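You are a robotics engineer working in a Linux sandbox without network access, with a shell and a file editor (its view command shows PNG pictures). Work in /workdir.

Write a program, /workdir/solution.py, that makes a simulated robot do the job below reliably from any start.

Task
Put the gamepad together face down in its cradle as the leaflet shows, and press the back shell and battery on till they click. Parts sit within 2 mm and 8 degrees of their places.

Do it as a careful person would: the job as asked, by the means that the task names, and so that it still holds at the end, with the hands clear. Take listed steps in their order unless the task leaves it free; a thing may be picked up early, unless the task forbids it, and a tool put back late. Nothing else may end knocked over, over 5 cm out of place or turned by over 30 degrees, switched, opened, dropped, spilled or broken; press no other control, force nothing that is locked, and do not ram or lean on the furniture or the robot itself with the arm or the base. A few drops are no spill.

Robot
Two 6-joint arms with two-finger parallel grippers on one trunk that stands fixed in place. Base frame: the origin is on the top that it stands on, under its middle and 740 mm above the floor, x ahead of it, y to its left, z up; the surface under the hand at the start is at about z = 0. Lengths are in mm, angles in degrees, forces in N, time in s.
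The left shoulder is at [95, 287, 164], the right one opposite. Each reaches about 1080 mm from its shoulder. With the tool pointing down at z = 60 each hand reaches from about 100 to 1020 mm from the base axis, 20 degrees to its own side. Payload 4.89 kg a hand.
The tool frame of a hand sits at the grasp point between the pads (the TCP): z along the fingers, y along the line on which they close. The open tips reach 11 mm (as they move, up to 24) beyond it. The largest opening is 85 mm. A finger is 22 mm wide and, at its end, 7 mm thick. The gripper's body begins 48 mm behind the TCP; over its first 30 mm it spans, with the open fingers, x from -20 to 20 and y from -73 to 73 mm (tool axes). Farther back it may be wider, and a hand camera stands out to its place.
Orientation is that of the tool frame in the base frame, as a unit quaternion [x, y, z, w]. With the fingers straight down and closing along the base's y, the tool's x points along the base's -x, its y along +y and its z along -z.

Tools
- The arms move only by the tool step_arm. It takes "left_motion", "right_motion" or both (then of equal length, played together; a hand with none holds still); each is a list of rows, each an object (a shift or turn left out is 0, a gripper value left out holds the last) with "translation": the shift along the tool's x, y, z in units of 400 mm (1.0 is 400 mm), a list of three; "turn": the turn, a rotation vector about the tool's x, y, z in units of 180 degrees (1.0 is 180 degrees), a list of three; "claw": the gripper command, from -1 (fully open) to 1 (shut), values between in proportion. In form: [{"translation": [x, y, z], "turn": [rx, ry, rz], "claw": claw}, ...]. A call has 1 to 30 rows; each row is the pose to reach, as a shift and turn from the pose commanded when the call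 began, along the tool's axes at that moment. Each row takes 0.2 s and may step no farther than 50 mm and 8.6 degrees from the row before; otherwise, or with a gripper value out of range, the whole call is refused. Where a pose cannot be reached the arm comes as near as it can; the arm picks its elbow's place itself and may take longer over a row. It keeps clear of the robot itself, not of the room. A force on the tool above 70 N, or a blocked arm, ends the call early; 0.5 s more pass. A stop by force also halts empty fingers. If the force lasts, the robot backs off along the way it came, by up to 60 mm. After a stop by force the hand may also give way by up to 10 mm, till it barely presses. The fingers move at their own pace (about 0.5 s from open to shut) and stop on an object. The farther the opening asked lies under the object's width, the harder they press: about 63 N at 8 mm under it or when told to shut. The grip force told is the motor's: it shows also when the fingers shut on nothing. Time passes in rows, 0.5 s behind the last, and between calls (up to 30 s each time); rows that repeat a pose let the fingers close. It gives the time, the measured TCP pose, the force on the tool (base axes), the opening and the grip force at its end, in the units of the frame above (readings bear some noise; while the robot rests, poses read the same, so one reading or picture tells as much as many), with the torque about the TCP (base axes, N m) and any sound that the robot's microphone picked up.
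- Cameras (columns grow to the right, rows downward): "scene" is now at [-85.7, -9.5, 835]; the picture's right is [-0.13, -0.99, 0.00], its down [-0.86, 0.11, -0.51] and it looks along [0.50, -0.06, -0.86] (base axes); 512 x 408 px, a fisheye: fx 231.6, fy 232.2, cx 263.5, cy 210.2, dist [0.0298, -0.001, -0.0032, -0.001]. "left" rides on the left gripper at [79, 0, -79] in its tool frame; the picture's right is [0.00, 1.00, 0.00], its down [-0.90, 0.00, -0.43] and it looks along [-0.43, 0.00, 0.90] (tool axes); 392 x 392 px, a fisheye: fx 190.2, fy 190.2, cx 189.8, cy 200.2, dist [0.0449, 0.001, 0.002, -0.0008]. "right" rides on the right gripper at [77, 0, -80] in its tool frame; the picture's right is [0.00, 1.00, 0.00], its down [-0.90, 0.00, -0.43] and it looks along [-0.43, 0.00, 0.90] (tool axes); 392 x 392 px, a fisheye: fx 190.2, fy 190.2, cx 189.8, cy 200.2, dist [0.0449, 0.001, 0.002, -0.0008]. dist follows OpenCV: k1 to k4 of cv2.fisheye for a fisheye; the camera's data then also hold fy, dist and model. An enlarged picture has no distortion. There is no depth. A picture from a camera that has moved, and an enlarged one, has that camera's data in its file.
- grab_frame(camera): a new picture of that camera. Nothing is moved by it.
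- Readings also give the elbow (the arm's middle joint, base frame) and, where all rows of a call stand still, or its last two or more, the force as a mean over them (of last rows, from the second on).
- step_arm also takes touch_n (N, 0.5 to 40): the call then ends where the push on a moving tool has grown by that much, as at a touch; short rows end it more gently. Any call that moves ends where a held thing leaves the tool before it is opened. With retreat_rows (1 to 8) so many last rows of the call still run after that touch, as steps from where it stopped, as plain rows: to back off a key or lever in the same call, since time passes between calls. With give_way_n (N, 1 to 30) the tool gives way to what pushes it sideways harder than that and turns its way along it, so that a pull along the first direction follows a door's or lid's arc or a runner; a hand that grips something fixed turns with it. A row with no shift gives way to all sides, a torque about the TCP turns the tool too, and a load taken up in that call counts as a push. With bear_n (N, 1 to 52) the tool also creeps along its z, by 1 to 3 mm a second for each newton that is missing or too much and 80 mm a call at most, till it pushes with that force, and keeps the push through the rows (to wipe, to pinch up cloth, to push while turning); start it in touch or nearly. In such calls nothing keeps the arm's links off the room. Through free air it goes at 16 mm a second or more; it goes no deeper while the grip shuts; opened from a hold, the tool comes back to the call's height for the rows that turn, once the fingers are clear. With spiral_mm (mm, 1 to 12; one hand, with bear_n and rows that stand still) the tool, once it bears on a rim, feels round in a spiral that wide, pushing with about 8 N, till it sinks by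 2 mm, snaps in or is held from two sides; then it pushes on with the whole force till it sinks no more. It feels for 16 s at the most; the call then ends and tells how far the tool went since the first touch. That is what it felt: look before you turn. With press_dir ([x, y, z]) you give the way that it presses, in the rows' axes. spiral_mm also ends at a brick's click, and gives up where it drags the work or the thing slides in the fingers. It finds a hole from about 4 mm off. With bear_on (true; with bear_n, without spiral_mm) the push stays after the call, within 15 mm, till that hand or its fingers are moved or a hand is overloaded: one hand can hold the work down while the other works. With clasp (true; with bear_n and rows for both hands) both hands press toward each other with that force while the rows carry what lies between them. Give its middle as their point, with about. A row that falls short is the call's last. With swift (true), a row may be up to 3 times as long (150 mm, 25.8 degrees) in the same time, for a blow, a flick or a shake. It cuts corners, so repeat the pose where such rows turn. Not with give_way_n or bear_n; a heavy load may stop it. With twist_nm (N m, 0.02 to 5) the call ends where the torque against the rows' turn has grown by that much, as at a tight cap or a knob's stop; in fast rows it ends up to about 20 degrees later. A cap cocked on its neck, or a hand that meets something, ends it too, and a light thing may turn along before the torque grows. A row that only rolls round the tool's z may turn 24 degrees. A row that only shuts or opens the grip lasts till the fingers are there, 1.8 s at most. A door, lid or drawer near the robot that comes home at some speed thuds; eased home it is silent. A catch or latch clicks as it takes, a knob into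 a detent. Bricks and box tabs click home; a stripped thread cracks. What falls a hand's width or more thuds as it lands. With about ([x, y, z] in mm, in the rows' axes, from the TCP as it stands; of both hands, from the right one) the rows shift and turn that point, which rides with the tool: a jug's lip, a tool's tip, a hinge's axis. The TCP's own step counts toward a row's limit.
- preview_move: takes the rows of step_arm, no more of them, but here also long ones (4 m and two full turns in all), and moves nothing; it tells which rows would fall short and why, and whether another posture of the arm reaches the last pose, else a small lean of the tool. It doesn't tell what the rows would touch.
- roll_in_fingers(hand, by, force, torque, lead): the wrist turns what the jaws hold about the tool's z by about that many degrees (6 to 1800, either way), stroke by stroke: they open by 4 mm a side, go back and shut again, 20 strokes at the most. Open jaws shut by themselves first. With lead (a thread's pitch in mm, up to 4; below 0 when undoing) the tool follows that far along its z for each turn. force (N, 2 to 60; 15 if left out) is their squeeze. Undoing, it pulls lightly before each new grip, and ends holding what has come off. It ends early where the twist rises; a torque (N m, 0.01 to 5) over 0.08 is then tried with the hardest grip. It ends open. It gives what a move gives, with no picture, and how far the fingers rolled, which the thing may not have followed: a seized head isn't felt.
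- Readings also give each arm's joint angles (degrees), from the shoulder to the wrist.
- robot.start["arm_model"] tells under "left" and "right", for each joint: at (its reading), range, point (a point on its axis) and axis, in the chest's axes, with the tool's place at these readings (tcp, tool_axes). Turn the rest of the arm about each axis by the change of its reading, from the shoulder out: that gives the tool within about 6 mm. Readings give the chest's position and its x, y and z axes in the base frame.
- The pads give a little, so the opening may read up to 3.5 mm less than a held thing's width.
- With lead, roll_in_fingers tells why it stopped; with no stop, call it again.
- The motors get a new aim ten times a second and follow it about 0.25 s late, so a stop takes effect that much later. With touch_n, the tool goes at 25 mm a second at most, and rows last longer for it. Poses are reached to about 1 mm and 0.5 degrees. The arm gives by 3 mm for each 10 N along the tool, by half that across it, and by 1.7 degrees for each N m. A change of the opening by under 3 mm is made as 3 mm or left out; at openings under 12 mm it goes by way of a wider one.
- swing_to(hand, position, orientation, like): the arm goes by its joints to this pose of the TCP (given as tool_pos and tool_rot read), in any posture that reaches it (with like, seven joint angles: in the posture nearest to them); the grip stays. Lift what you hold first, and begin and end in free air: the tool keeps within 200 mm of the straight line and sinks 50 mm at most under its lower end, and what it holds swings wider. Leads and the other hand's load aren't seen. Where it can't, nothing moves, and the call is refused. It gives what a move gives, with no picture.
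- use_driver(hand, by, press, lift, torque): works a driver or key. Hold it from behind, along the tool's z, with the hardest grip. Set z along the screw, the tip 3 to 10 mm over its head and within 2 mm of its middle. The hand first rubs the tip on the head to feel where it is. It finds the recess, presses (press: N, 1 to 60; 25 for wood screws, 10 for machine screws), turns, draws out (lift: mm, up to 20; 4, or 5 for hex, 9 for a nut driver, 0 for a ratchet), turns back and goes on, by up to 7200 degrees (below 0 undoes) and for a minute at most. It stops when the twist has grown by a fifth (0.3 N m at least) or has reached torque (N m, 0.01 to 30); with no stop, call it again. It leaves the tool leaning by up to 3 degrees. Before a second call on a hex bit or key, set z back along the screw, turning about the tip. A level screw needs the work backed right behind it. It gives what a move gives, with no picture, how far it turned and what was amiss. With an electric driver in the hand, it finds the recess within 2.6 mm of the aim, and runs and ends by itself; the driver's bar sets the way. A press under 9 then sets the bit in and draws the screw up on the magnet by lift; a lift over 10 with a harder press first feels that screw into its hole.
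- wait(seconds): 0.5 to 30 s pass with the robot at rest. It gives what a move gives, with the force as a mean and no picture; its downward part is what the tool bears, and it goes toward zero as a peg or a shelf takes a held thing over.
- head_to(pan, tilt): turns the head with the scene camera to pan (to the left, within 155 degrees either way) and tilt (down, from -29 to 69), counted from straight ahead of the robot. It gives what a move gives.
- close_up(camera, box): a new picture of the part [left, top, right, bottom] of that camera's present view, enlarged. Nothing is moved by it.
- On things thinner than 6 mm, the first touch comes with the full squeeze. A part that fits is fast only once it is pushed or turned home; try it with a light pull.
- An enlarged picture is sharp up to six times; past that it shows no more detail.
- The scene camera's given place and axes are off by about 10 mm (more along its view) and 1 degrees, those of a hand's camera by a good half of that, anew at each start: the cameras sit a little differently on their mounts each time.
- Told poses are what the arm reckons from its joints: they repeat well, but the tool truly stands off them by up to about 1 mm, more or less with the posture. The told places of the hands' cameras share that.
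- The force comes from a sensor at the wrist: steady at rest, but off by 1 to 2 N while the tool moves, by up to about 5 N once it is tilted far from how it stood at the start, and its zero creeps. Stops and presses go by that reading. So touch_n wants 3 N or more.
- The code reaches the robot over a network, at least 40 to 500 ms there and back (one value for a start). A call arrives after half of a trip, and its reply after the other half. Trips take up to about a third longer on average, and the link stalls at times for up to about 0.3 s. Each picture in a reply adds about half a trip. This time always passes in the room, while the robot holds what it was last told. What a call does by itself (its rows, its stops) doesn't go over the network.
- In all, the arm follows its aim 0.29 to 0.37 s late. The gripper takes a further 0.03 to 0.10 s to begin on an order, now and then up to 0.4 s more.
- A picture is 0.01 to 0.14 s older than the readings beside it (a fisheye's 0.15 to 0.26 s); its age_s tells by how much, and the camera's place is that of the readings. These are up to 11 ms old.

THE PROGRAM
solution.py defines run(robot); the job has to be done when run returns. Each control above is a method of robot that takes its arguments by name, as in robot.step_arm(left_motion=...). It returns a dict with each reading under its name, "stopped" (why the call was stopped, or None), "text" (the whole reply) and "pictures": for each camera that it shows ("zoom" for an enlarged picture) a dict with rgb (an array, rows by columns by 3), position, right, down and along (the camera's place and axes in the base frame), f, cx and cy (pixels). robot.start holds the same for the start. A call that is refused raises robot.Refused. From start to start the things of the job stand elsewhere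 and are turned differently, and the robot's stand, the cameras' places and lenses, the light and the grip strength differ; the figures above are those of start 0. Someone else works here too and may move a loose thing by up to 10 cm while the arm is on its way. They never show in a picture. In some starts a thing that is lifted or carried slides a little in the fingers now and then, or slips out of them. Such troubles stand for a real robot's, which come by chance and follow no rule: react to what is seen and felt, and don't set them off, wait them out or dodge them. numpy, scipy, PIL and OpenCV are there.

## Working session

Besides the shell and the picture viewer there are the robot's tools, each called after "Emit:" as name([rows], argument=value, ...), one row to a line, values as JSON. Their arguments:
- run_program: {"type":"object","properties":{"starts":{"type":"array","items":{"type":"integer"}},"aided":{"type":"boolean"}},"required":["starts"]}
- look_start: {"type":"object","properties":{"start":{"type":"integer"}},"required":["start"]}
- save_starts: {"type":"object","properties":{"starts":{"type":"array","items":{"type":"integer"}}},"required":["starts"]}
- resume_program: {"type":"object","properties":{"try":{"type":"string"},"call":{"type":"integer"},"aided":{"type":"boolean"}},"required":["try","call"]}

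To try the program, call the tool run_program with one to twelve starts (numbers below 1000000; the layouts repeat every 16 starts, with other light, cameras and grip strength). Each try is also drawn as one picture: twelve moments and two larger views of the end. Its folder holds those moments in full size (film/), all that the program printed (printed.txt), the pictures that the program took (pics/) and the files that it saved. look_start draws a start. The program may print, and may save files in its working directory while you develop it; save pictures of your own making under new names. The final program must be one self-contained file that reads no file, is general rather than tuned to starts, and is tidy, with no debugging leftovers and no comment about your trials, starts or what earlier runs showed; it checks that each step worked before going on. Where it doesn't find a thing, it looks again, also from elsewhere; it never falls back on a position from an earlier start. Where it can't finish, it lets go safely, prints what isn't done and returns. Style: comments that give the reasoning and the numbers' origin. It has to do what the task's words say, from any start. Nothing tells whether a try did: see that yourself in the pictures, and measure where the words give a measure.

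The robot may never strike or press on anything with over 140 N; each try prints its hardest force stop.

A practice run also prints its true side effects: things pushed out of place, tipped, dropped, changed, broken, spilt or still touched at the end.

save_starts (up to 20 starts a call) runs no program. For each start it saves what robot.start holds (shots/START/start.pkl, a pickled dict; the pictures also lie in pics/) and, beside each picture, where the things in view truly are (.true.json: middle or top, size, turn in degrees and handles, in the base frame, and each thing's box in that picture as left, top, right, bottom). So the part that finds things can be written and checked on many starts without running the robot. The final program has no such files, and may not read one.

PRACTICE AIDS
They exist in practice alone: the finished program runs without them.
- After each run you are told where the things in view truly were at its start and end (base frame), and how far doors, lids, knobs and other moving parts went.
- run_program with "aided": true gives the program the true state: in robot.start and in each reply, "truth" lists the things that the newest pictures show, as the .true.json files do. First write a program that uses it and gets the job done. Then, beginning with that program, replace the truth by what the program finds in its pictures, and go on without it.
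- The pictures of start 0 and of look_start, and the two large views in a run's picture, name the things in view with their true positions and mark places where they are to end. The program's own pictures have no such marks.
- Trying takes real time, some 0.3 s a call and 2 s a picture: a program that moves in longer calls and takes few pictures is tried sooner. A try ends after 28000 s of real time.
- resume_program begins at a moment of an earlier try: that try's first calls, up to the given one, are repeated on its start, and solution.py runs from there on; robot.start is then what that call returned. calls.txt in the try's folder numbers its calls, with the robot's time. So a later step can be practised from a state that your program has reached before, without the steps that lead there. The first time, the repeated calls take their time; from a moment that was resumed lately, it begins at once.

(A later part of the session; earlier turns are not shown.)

View /workdir/v/in_627306.png

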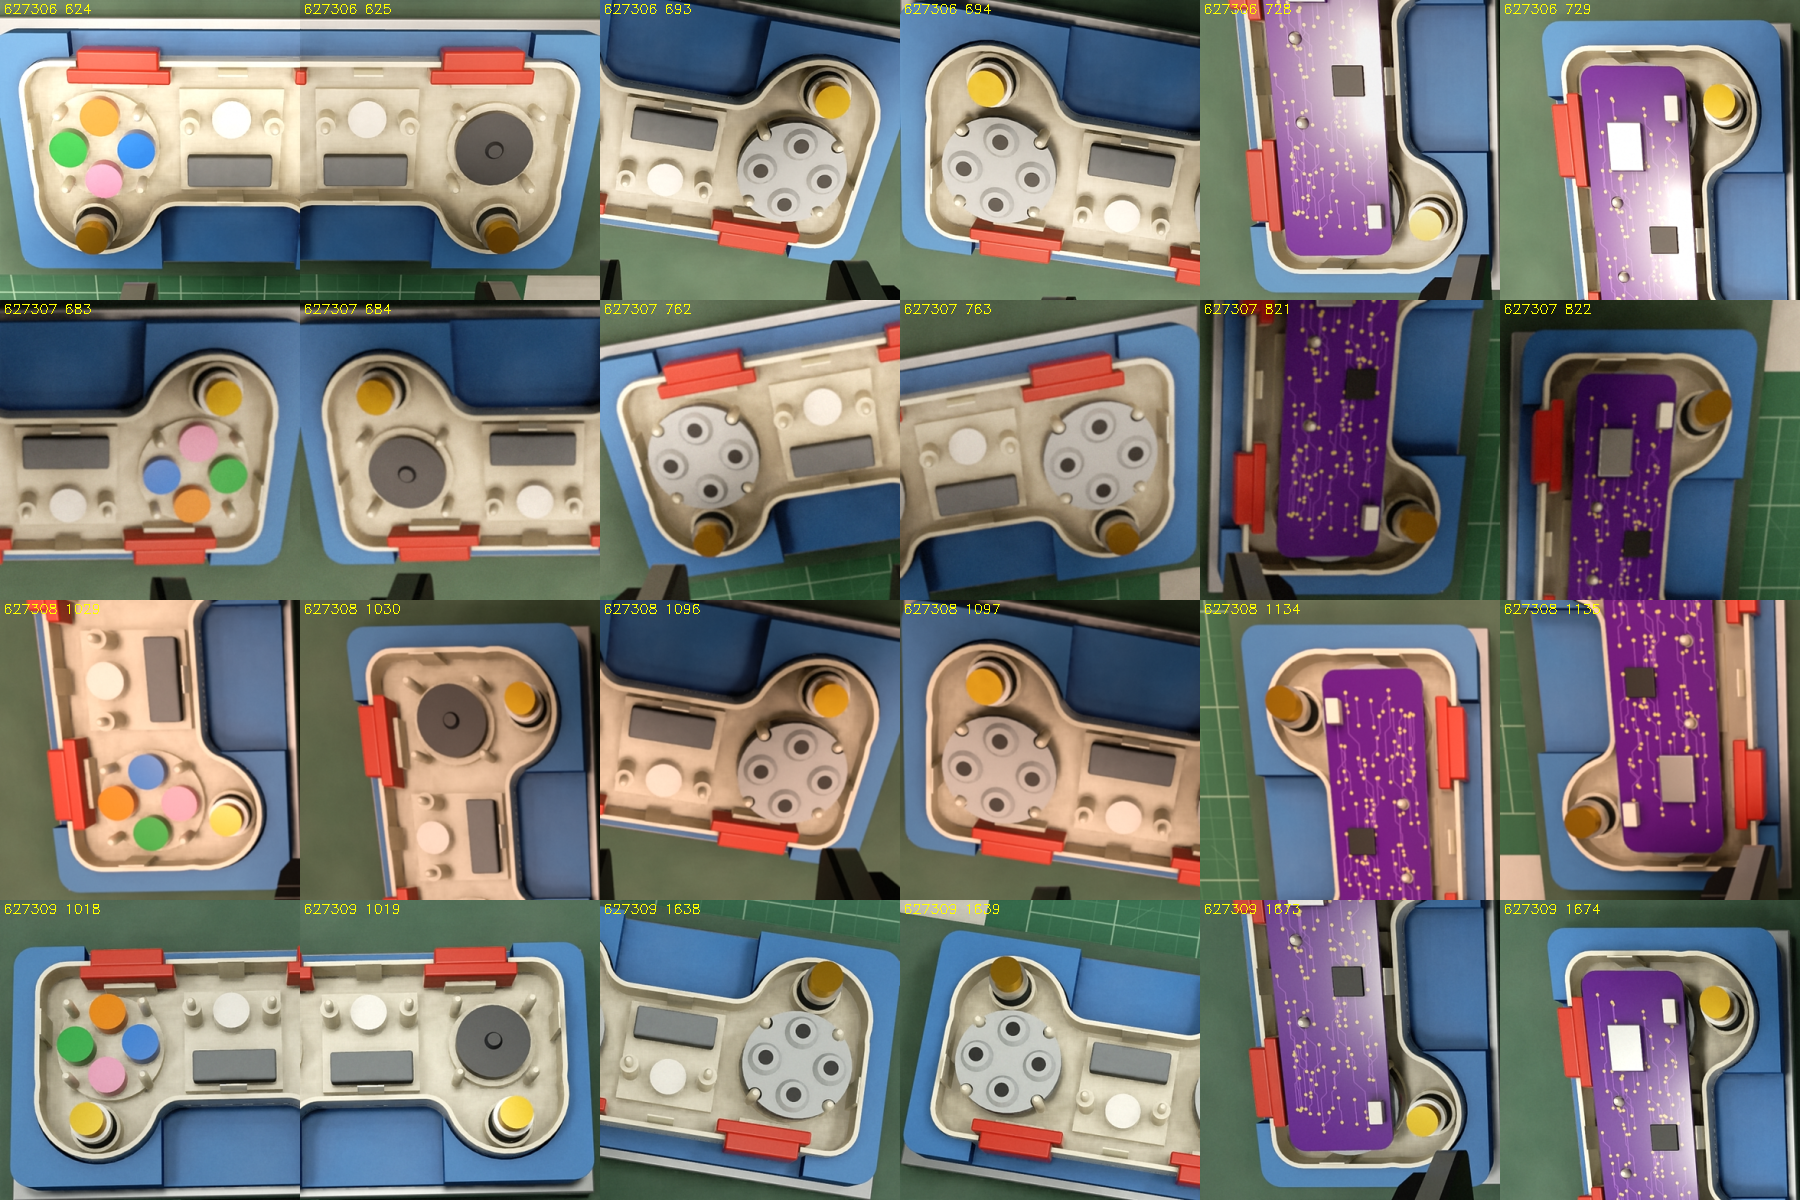

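View /workdir/v/in_627310.png

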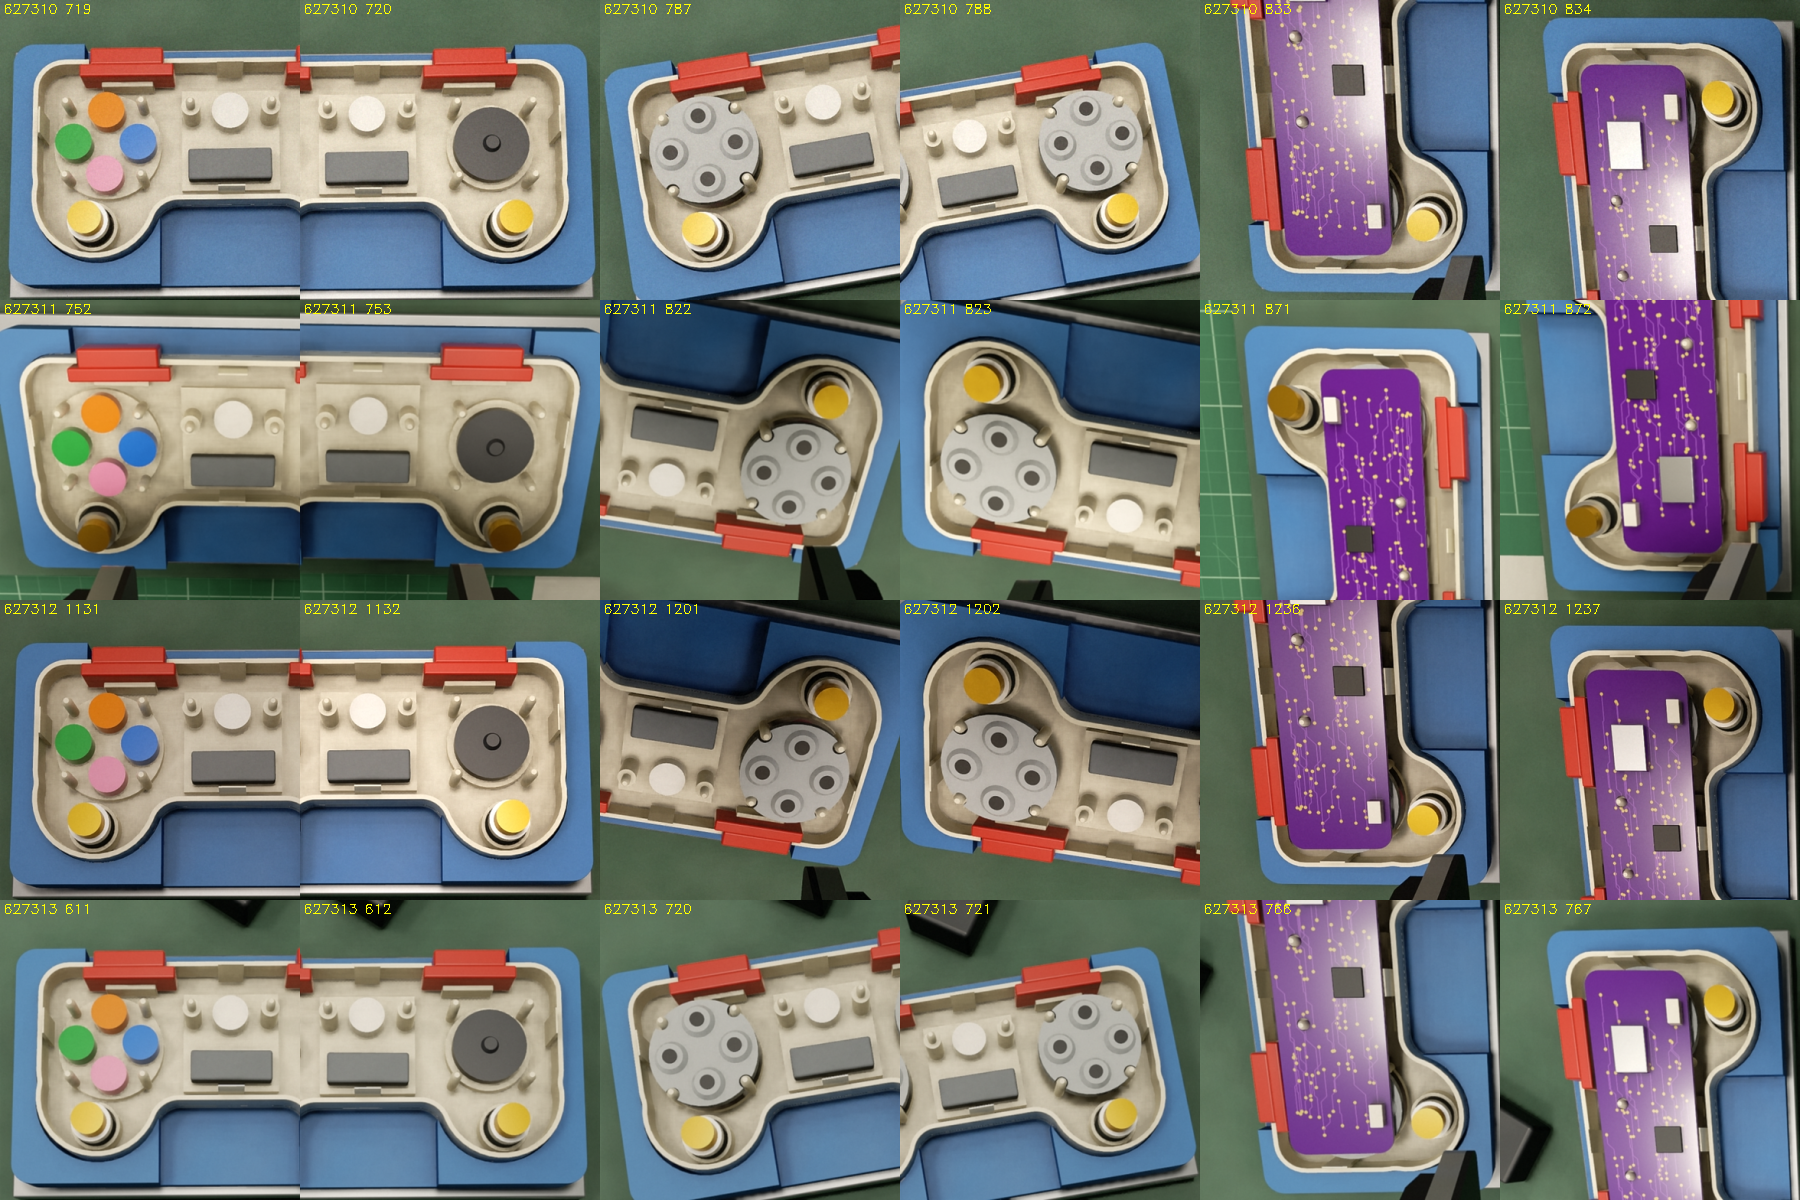

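View /workdir/v/in_627314.png

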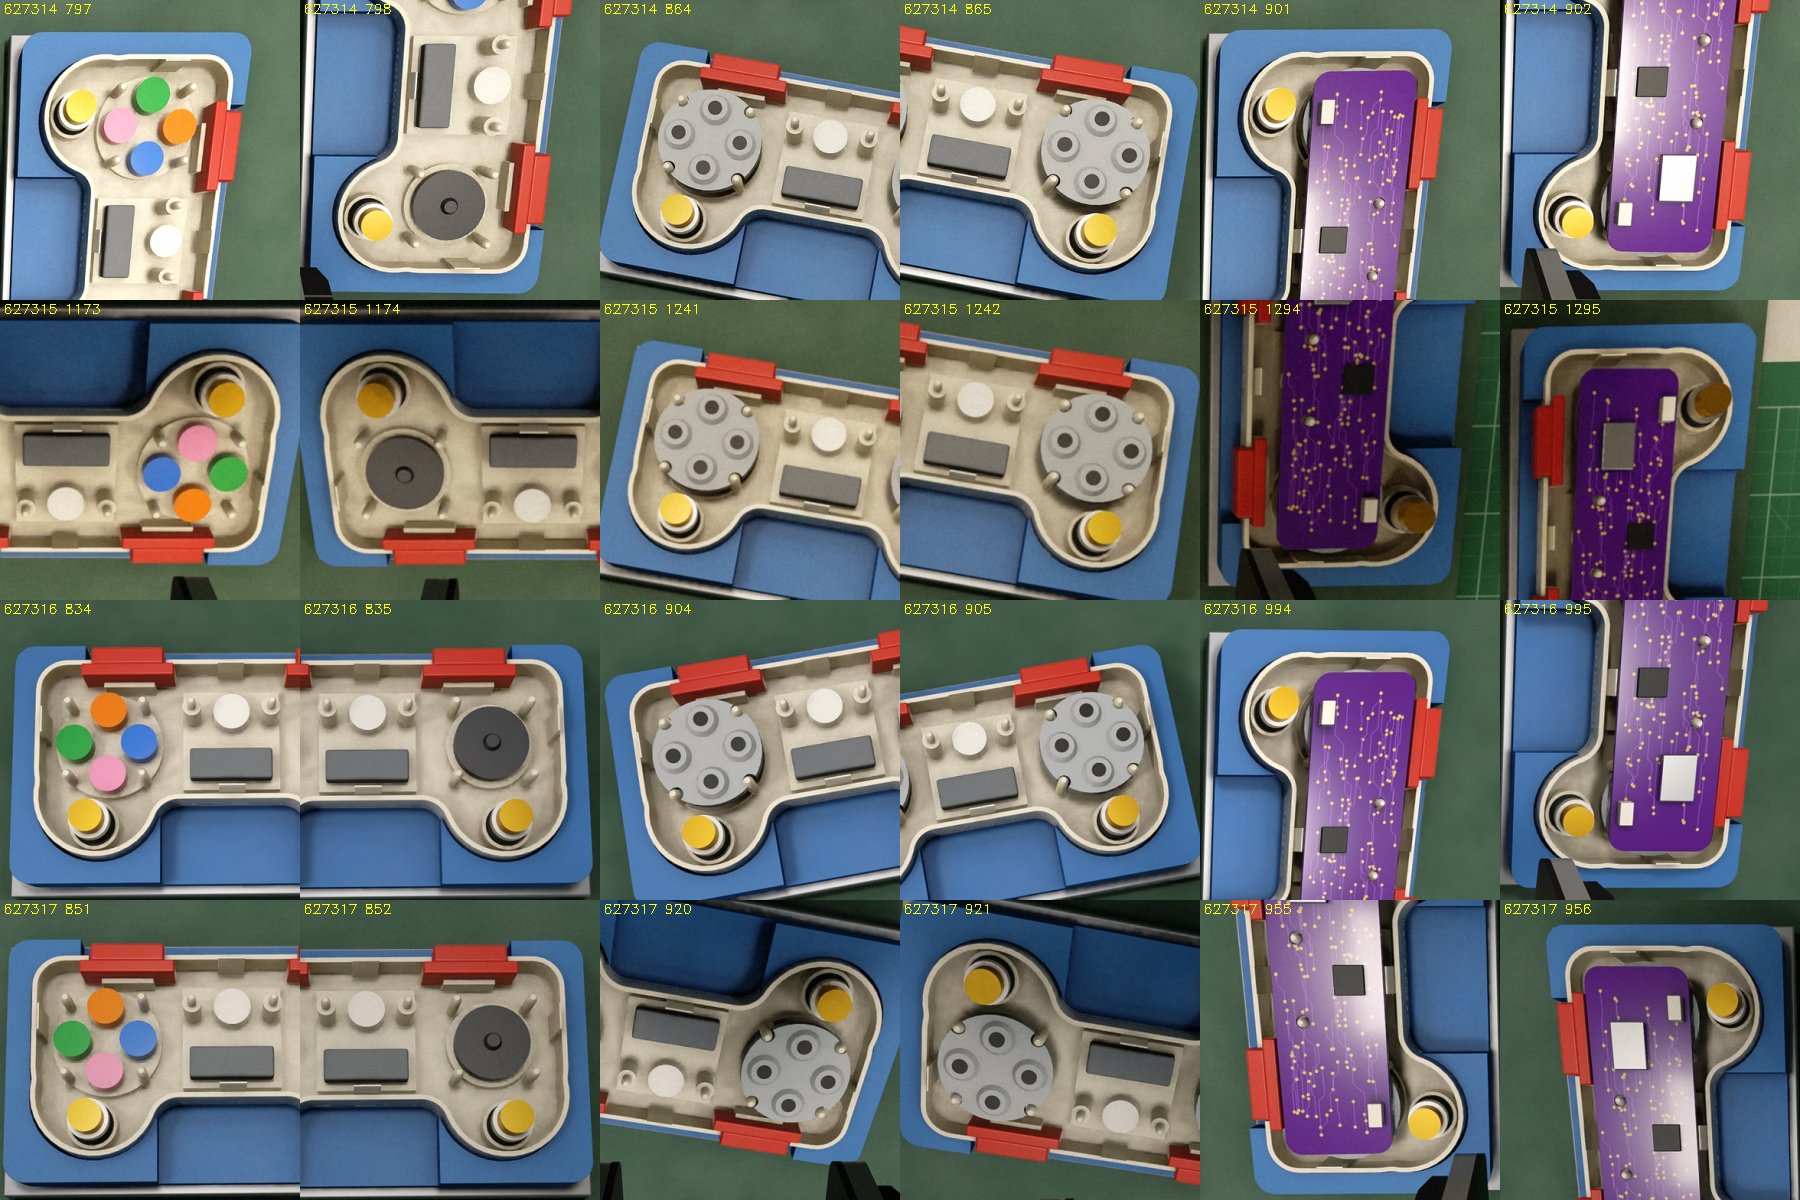

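```bash
cd /workdir && python3 -m py_compile solution.py && awk 'length>120' solution.py; grep -n -i "open(\|pickle\|truth\|trial\|debug\|start [0-9]\|earlier run" solution.py; grep -n "^import\|^from" solution.py; grep -c "left the tool" runs/103_*/printed.txt; grep -c "not held as meant" runs/103_*/printed.txt; cmp solution.py runs/103_start627306/solution.py && echo same
```

```text
16:import copy
17:import functools
18:import itertools
19:import re
21:import cv2
22:import numpy as np
23:from scipy.optimize import least_squares
24:from scipy.spatial.transform import Rotation
runs/103_start627306/printed.txt:0
runs/103_start627307/printed.txt:0
runs/103_start627308/printed.txt:1
runs/103_start627309/printed.txt:7
runs/103_start627310/printed.txt:0
runs/103_start627311/printed.txt:0
runs/103_start627312/printed.txt:2
runs/103_start627313/printed.txt:2
runs/103_start627314/printed.txt:1
runs/103_start627315/printed.txt:0
runs/103_start627316/printed.txt:2
runs/103_start627317/printed.txt:0
runs/103_start627306/printed.txt:1
runs/103_start627307/printed.txt:0
runs/103_start627308/printed.txt:0
runs/103_start627309/printed.txt:3
runs/103_start627310/printed.txt:0
runs/103_start627311/printed.txt:1
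runs/103_start627312/printed.txt:1
runs/103_start627313/printed.txt:0
runs/103_start627314/printed.txt:0
runs/103_start627315/printed.txt:0
runs/103_start627316/printed.txt:0
runs/103_start627317/printed.txt:0
same
```

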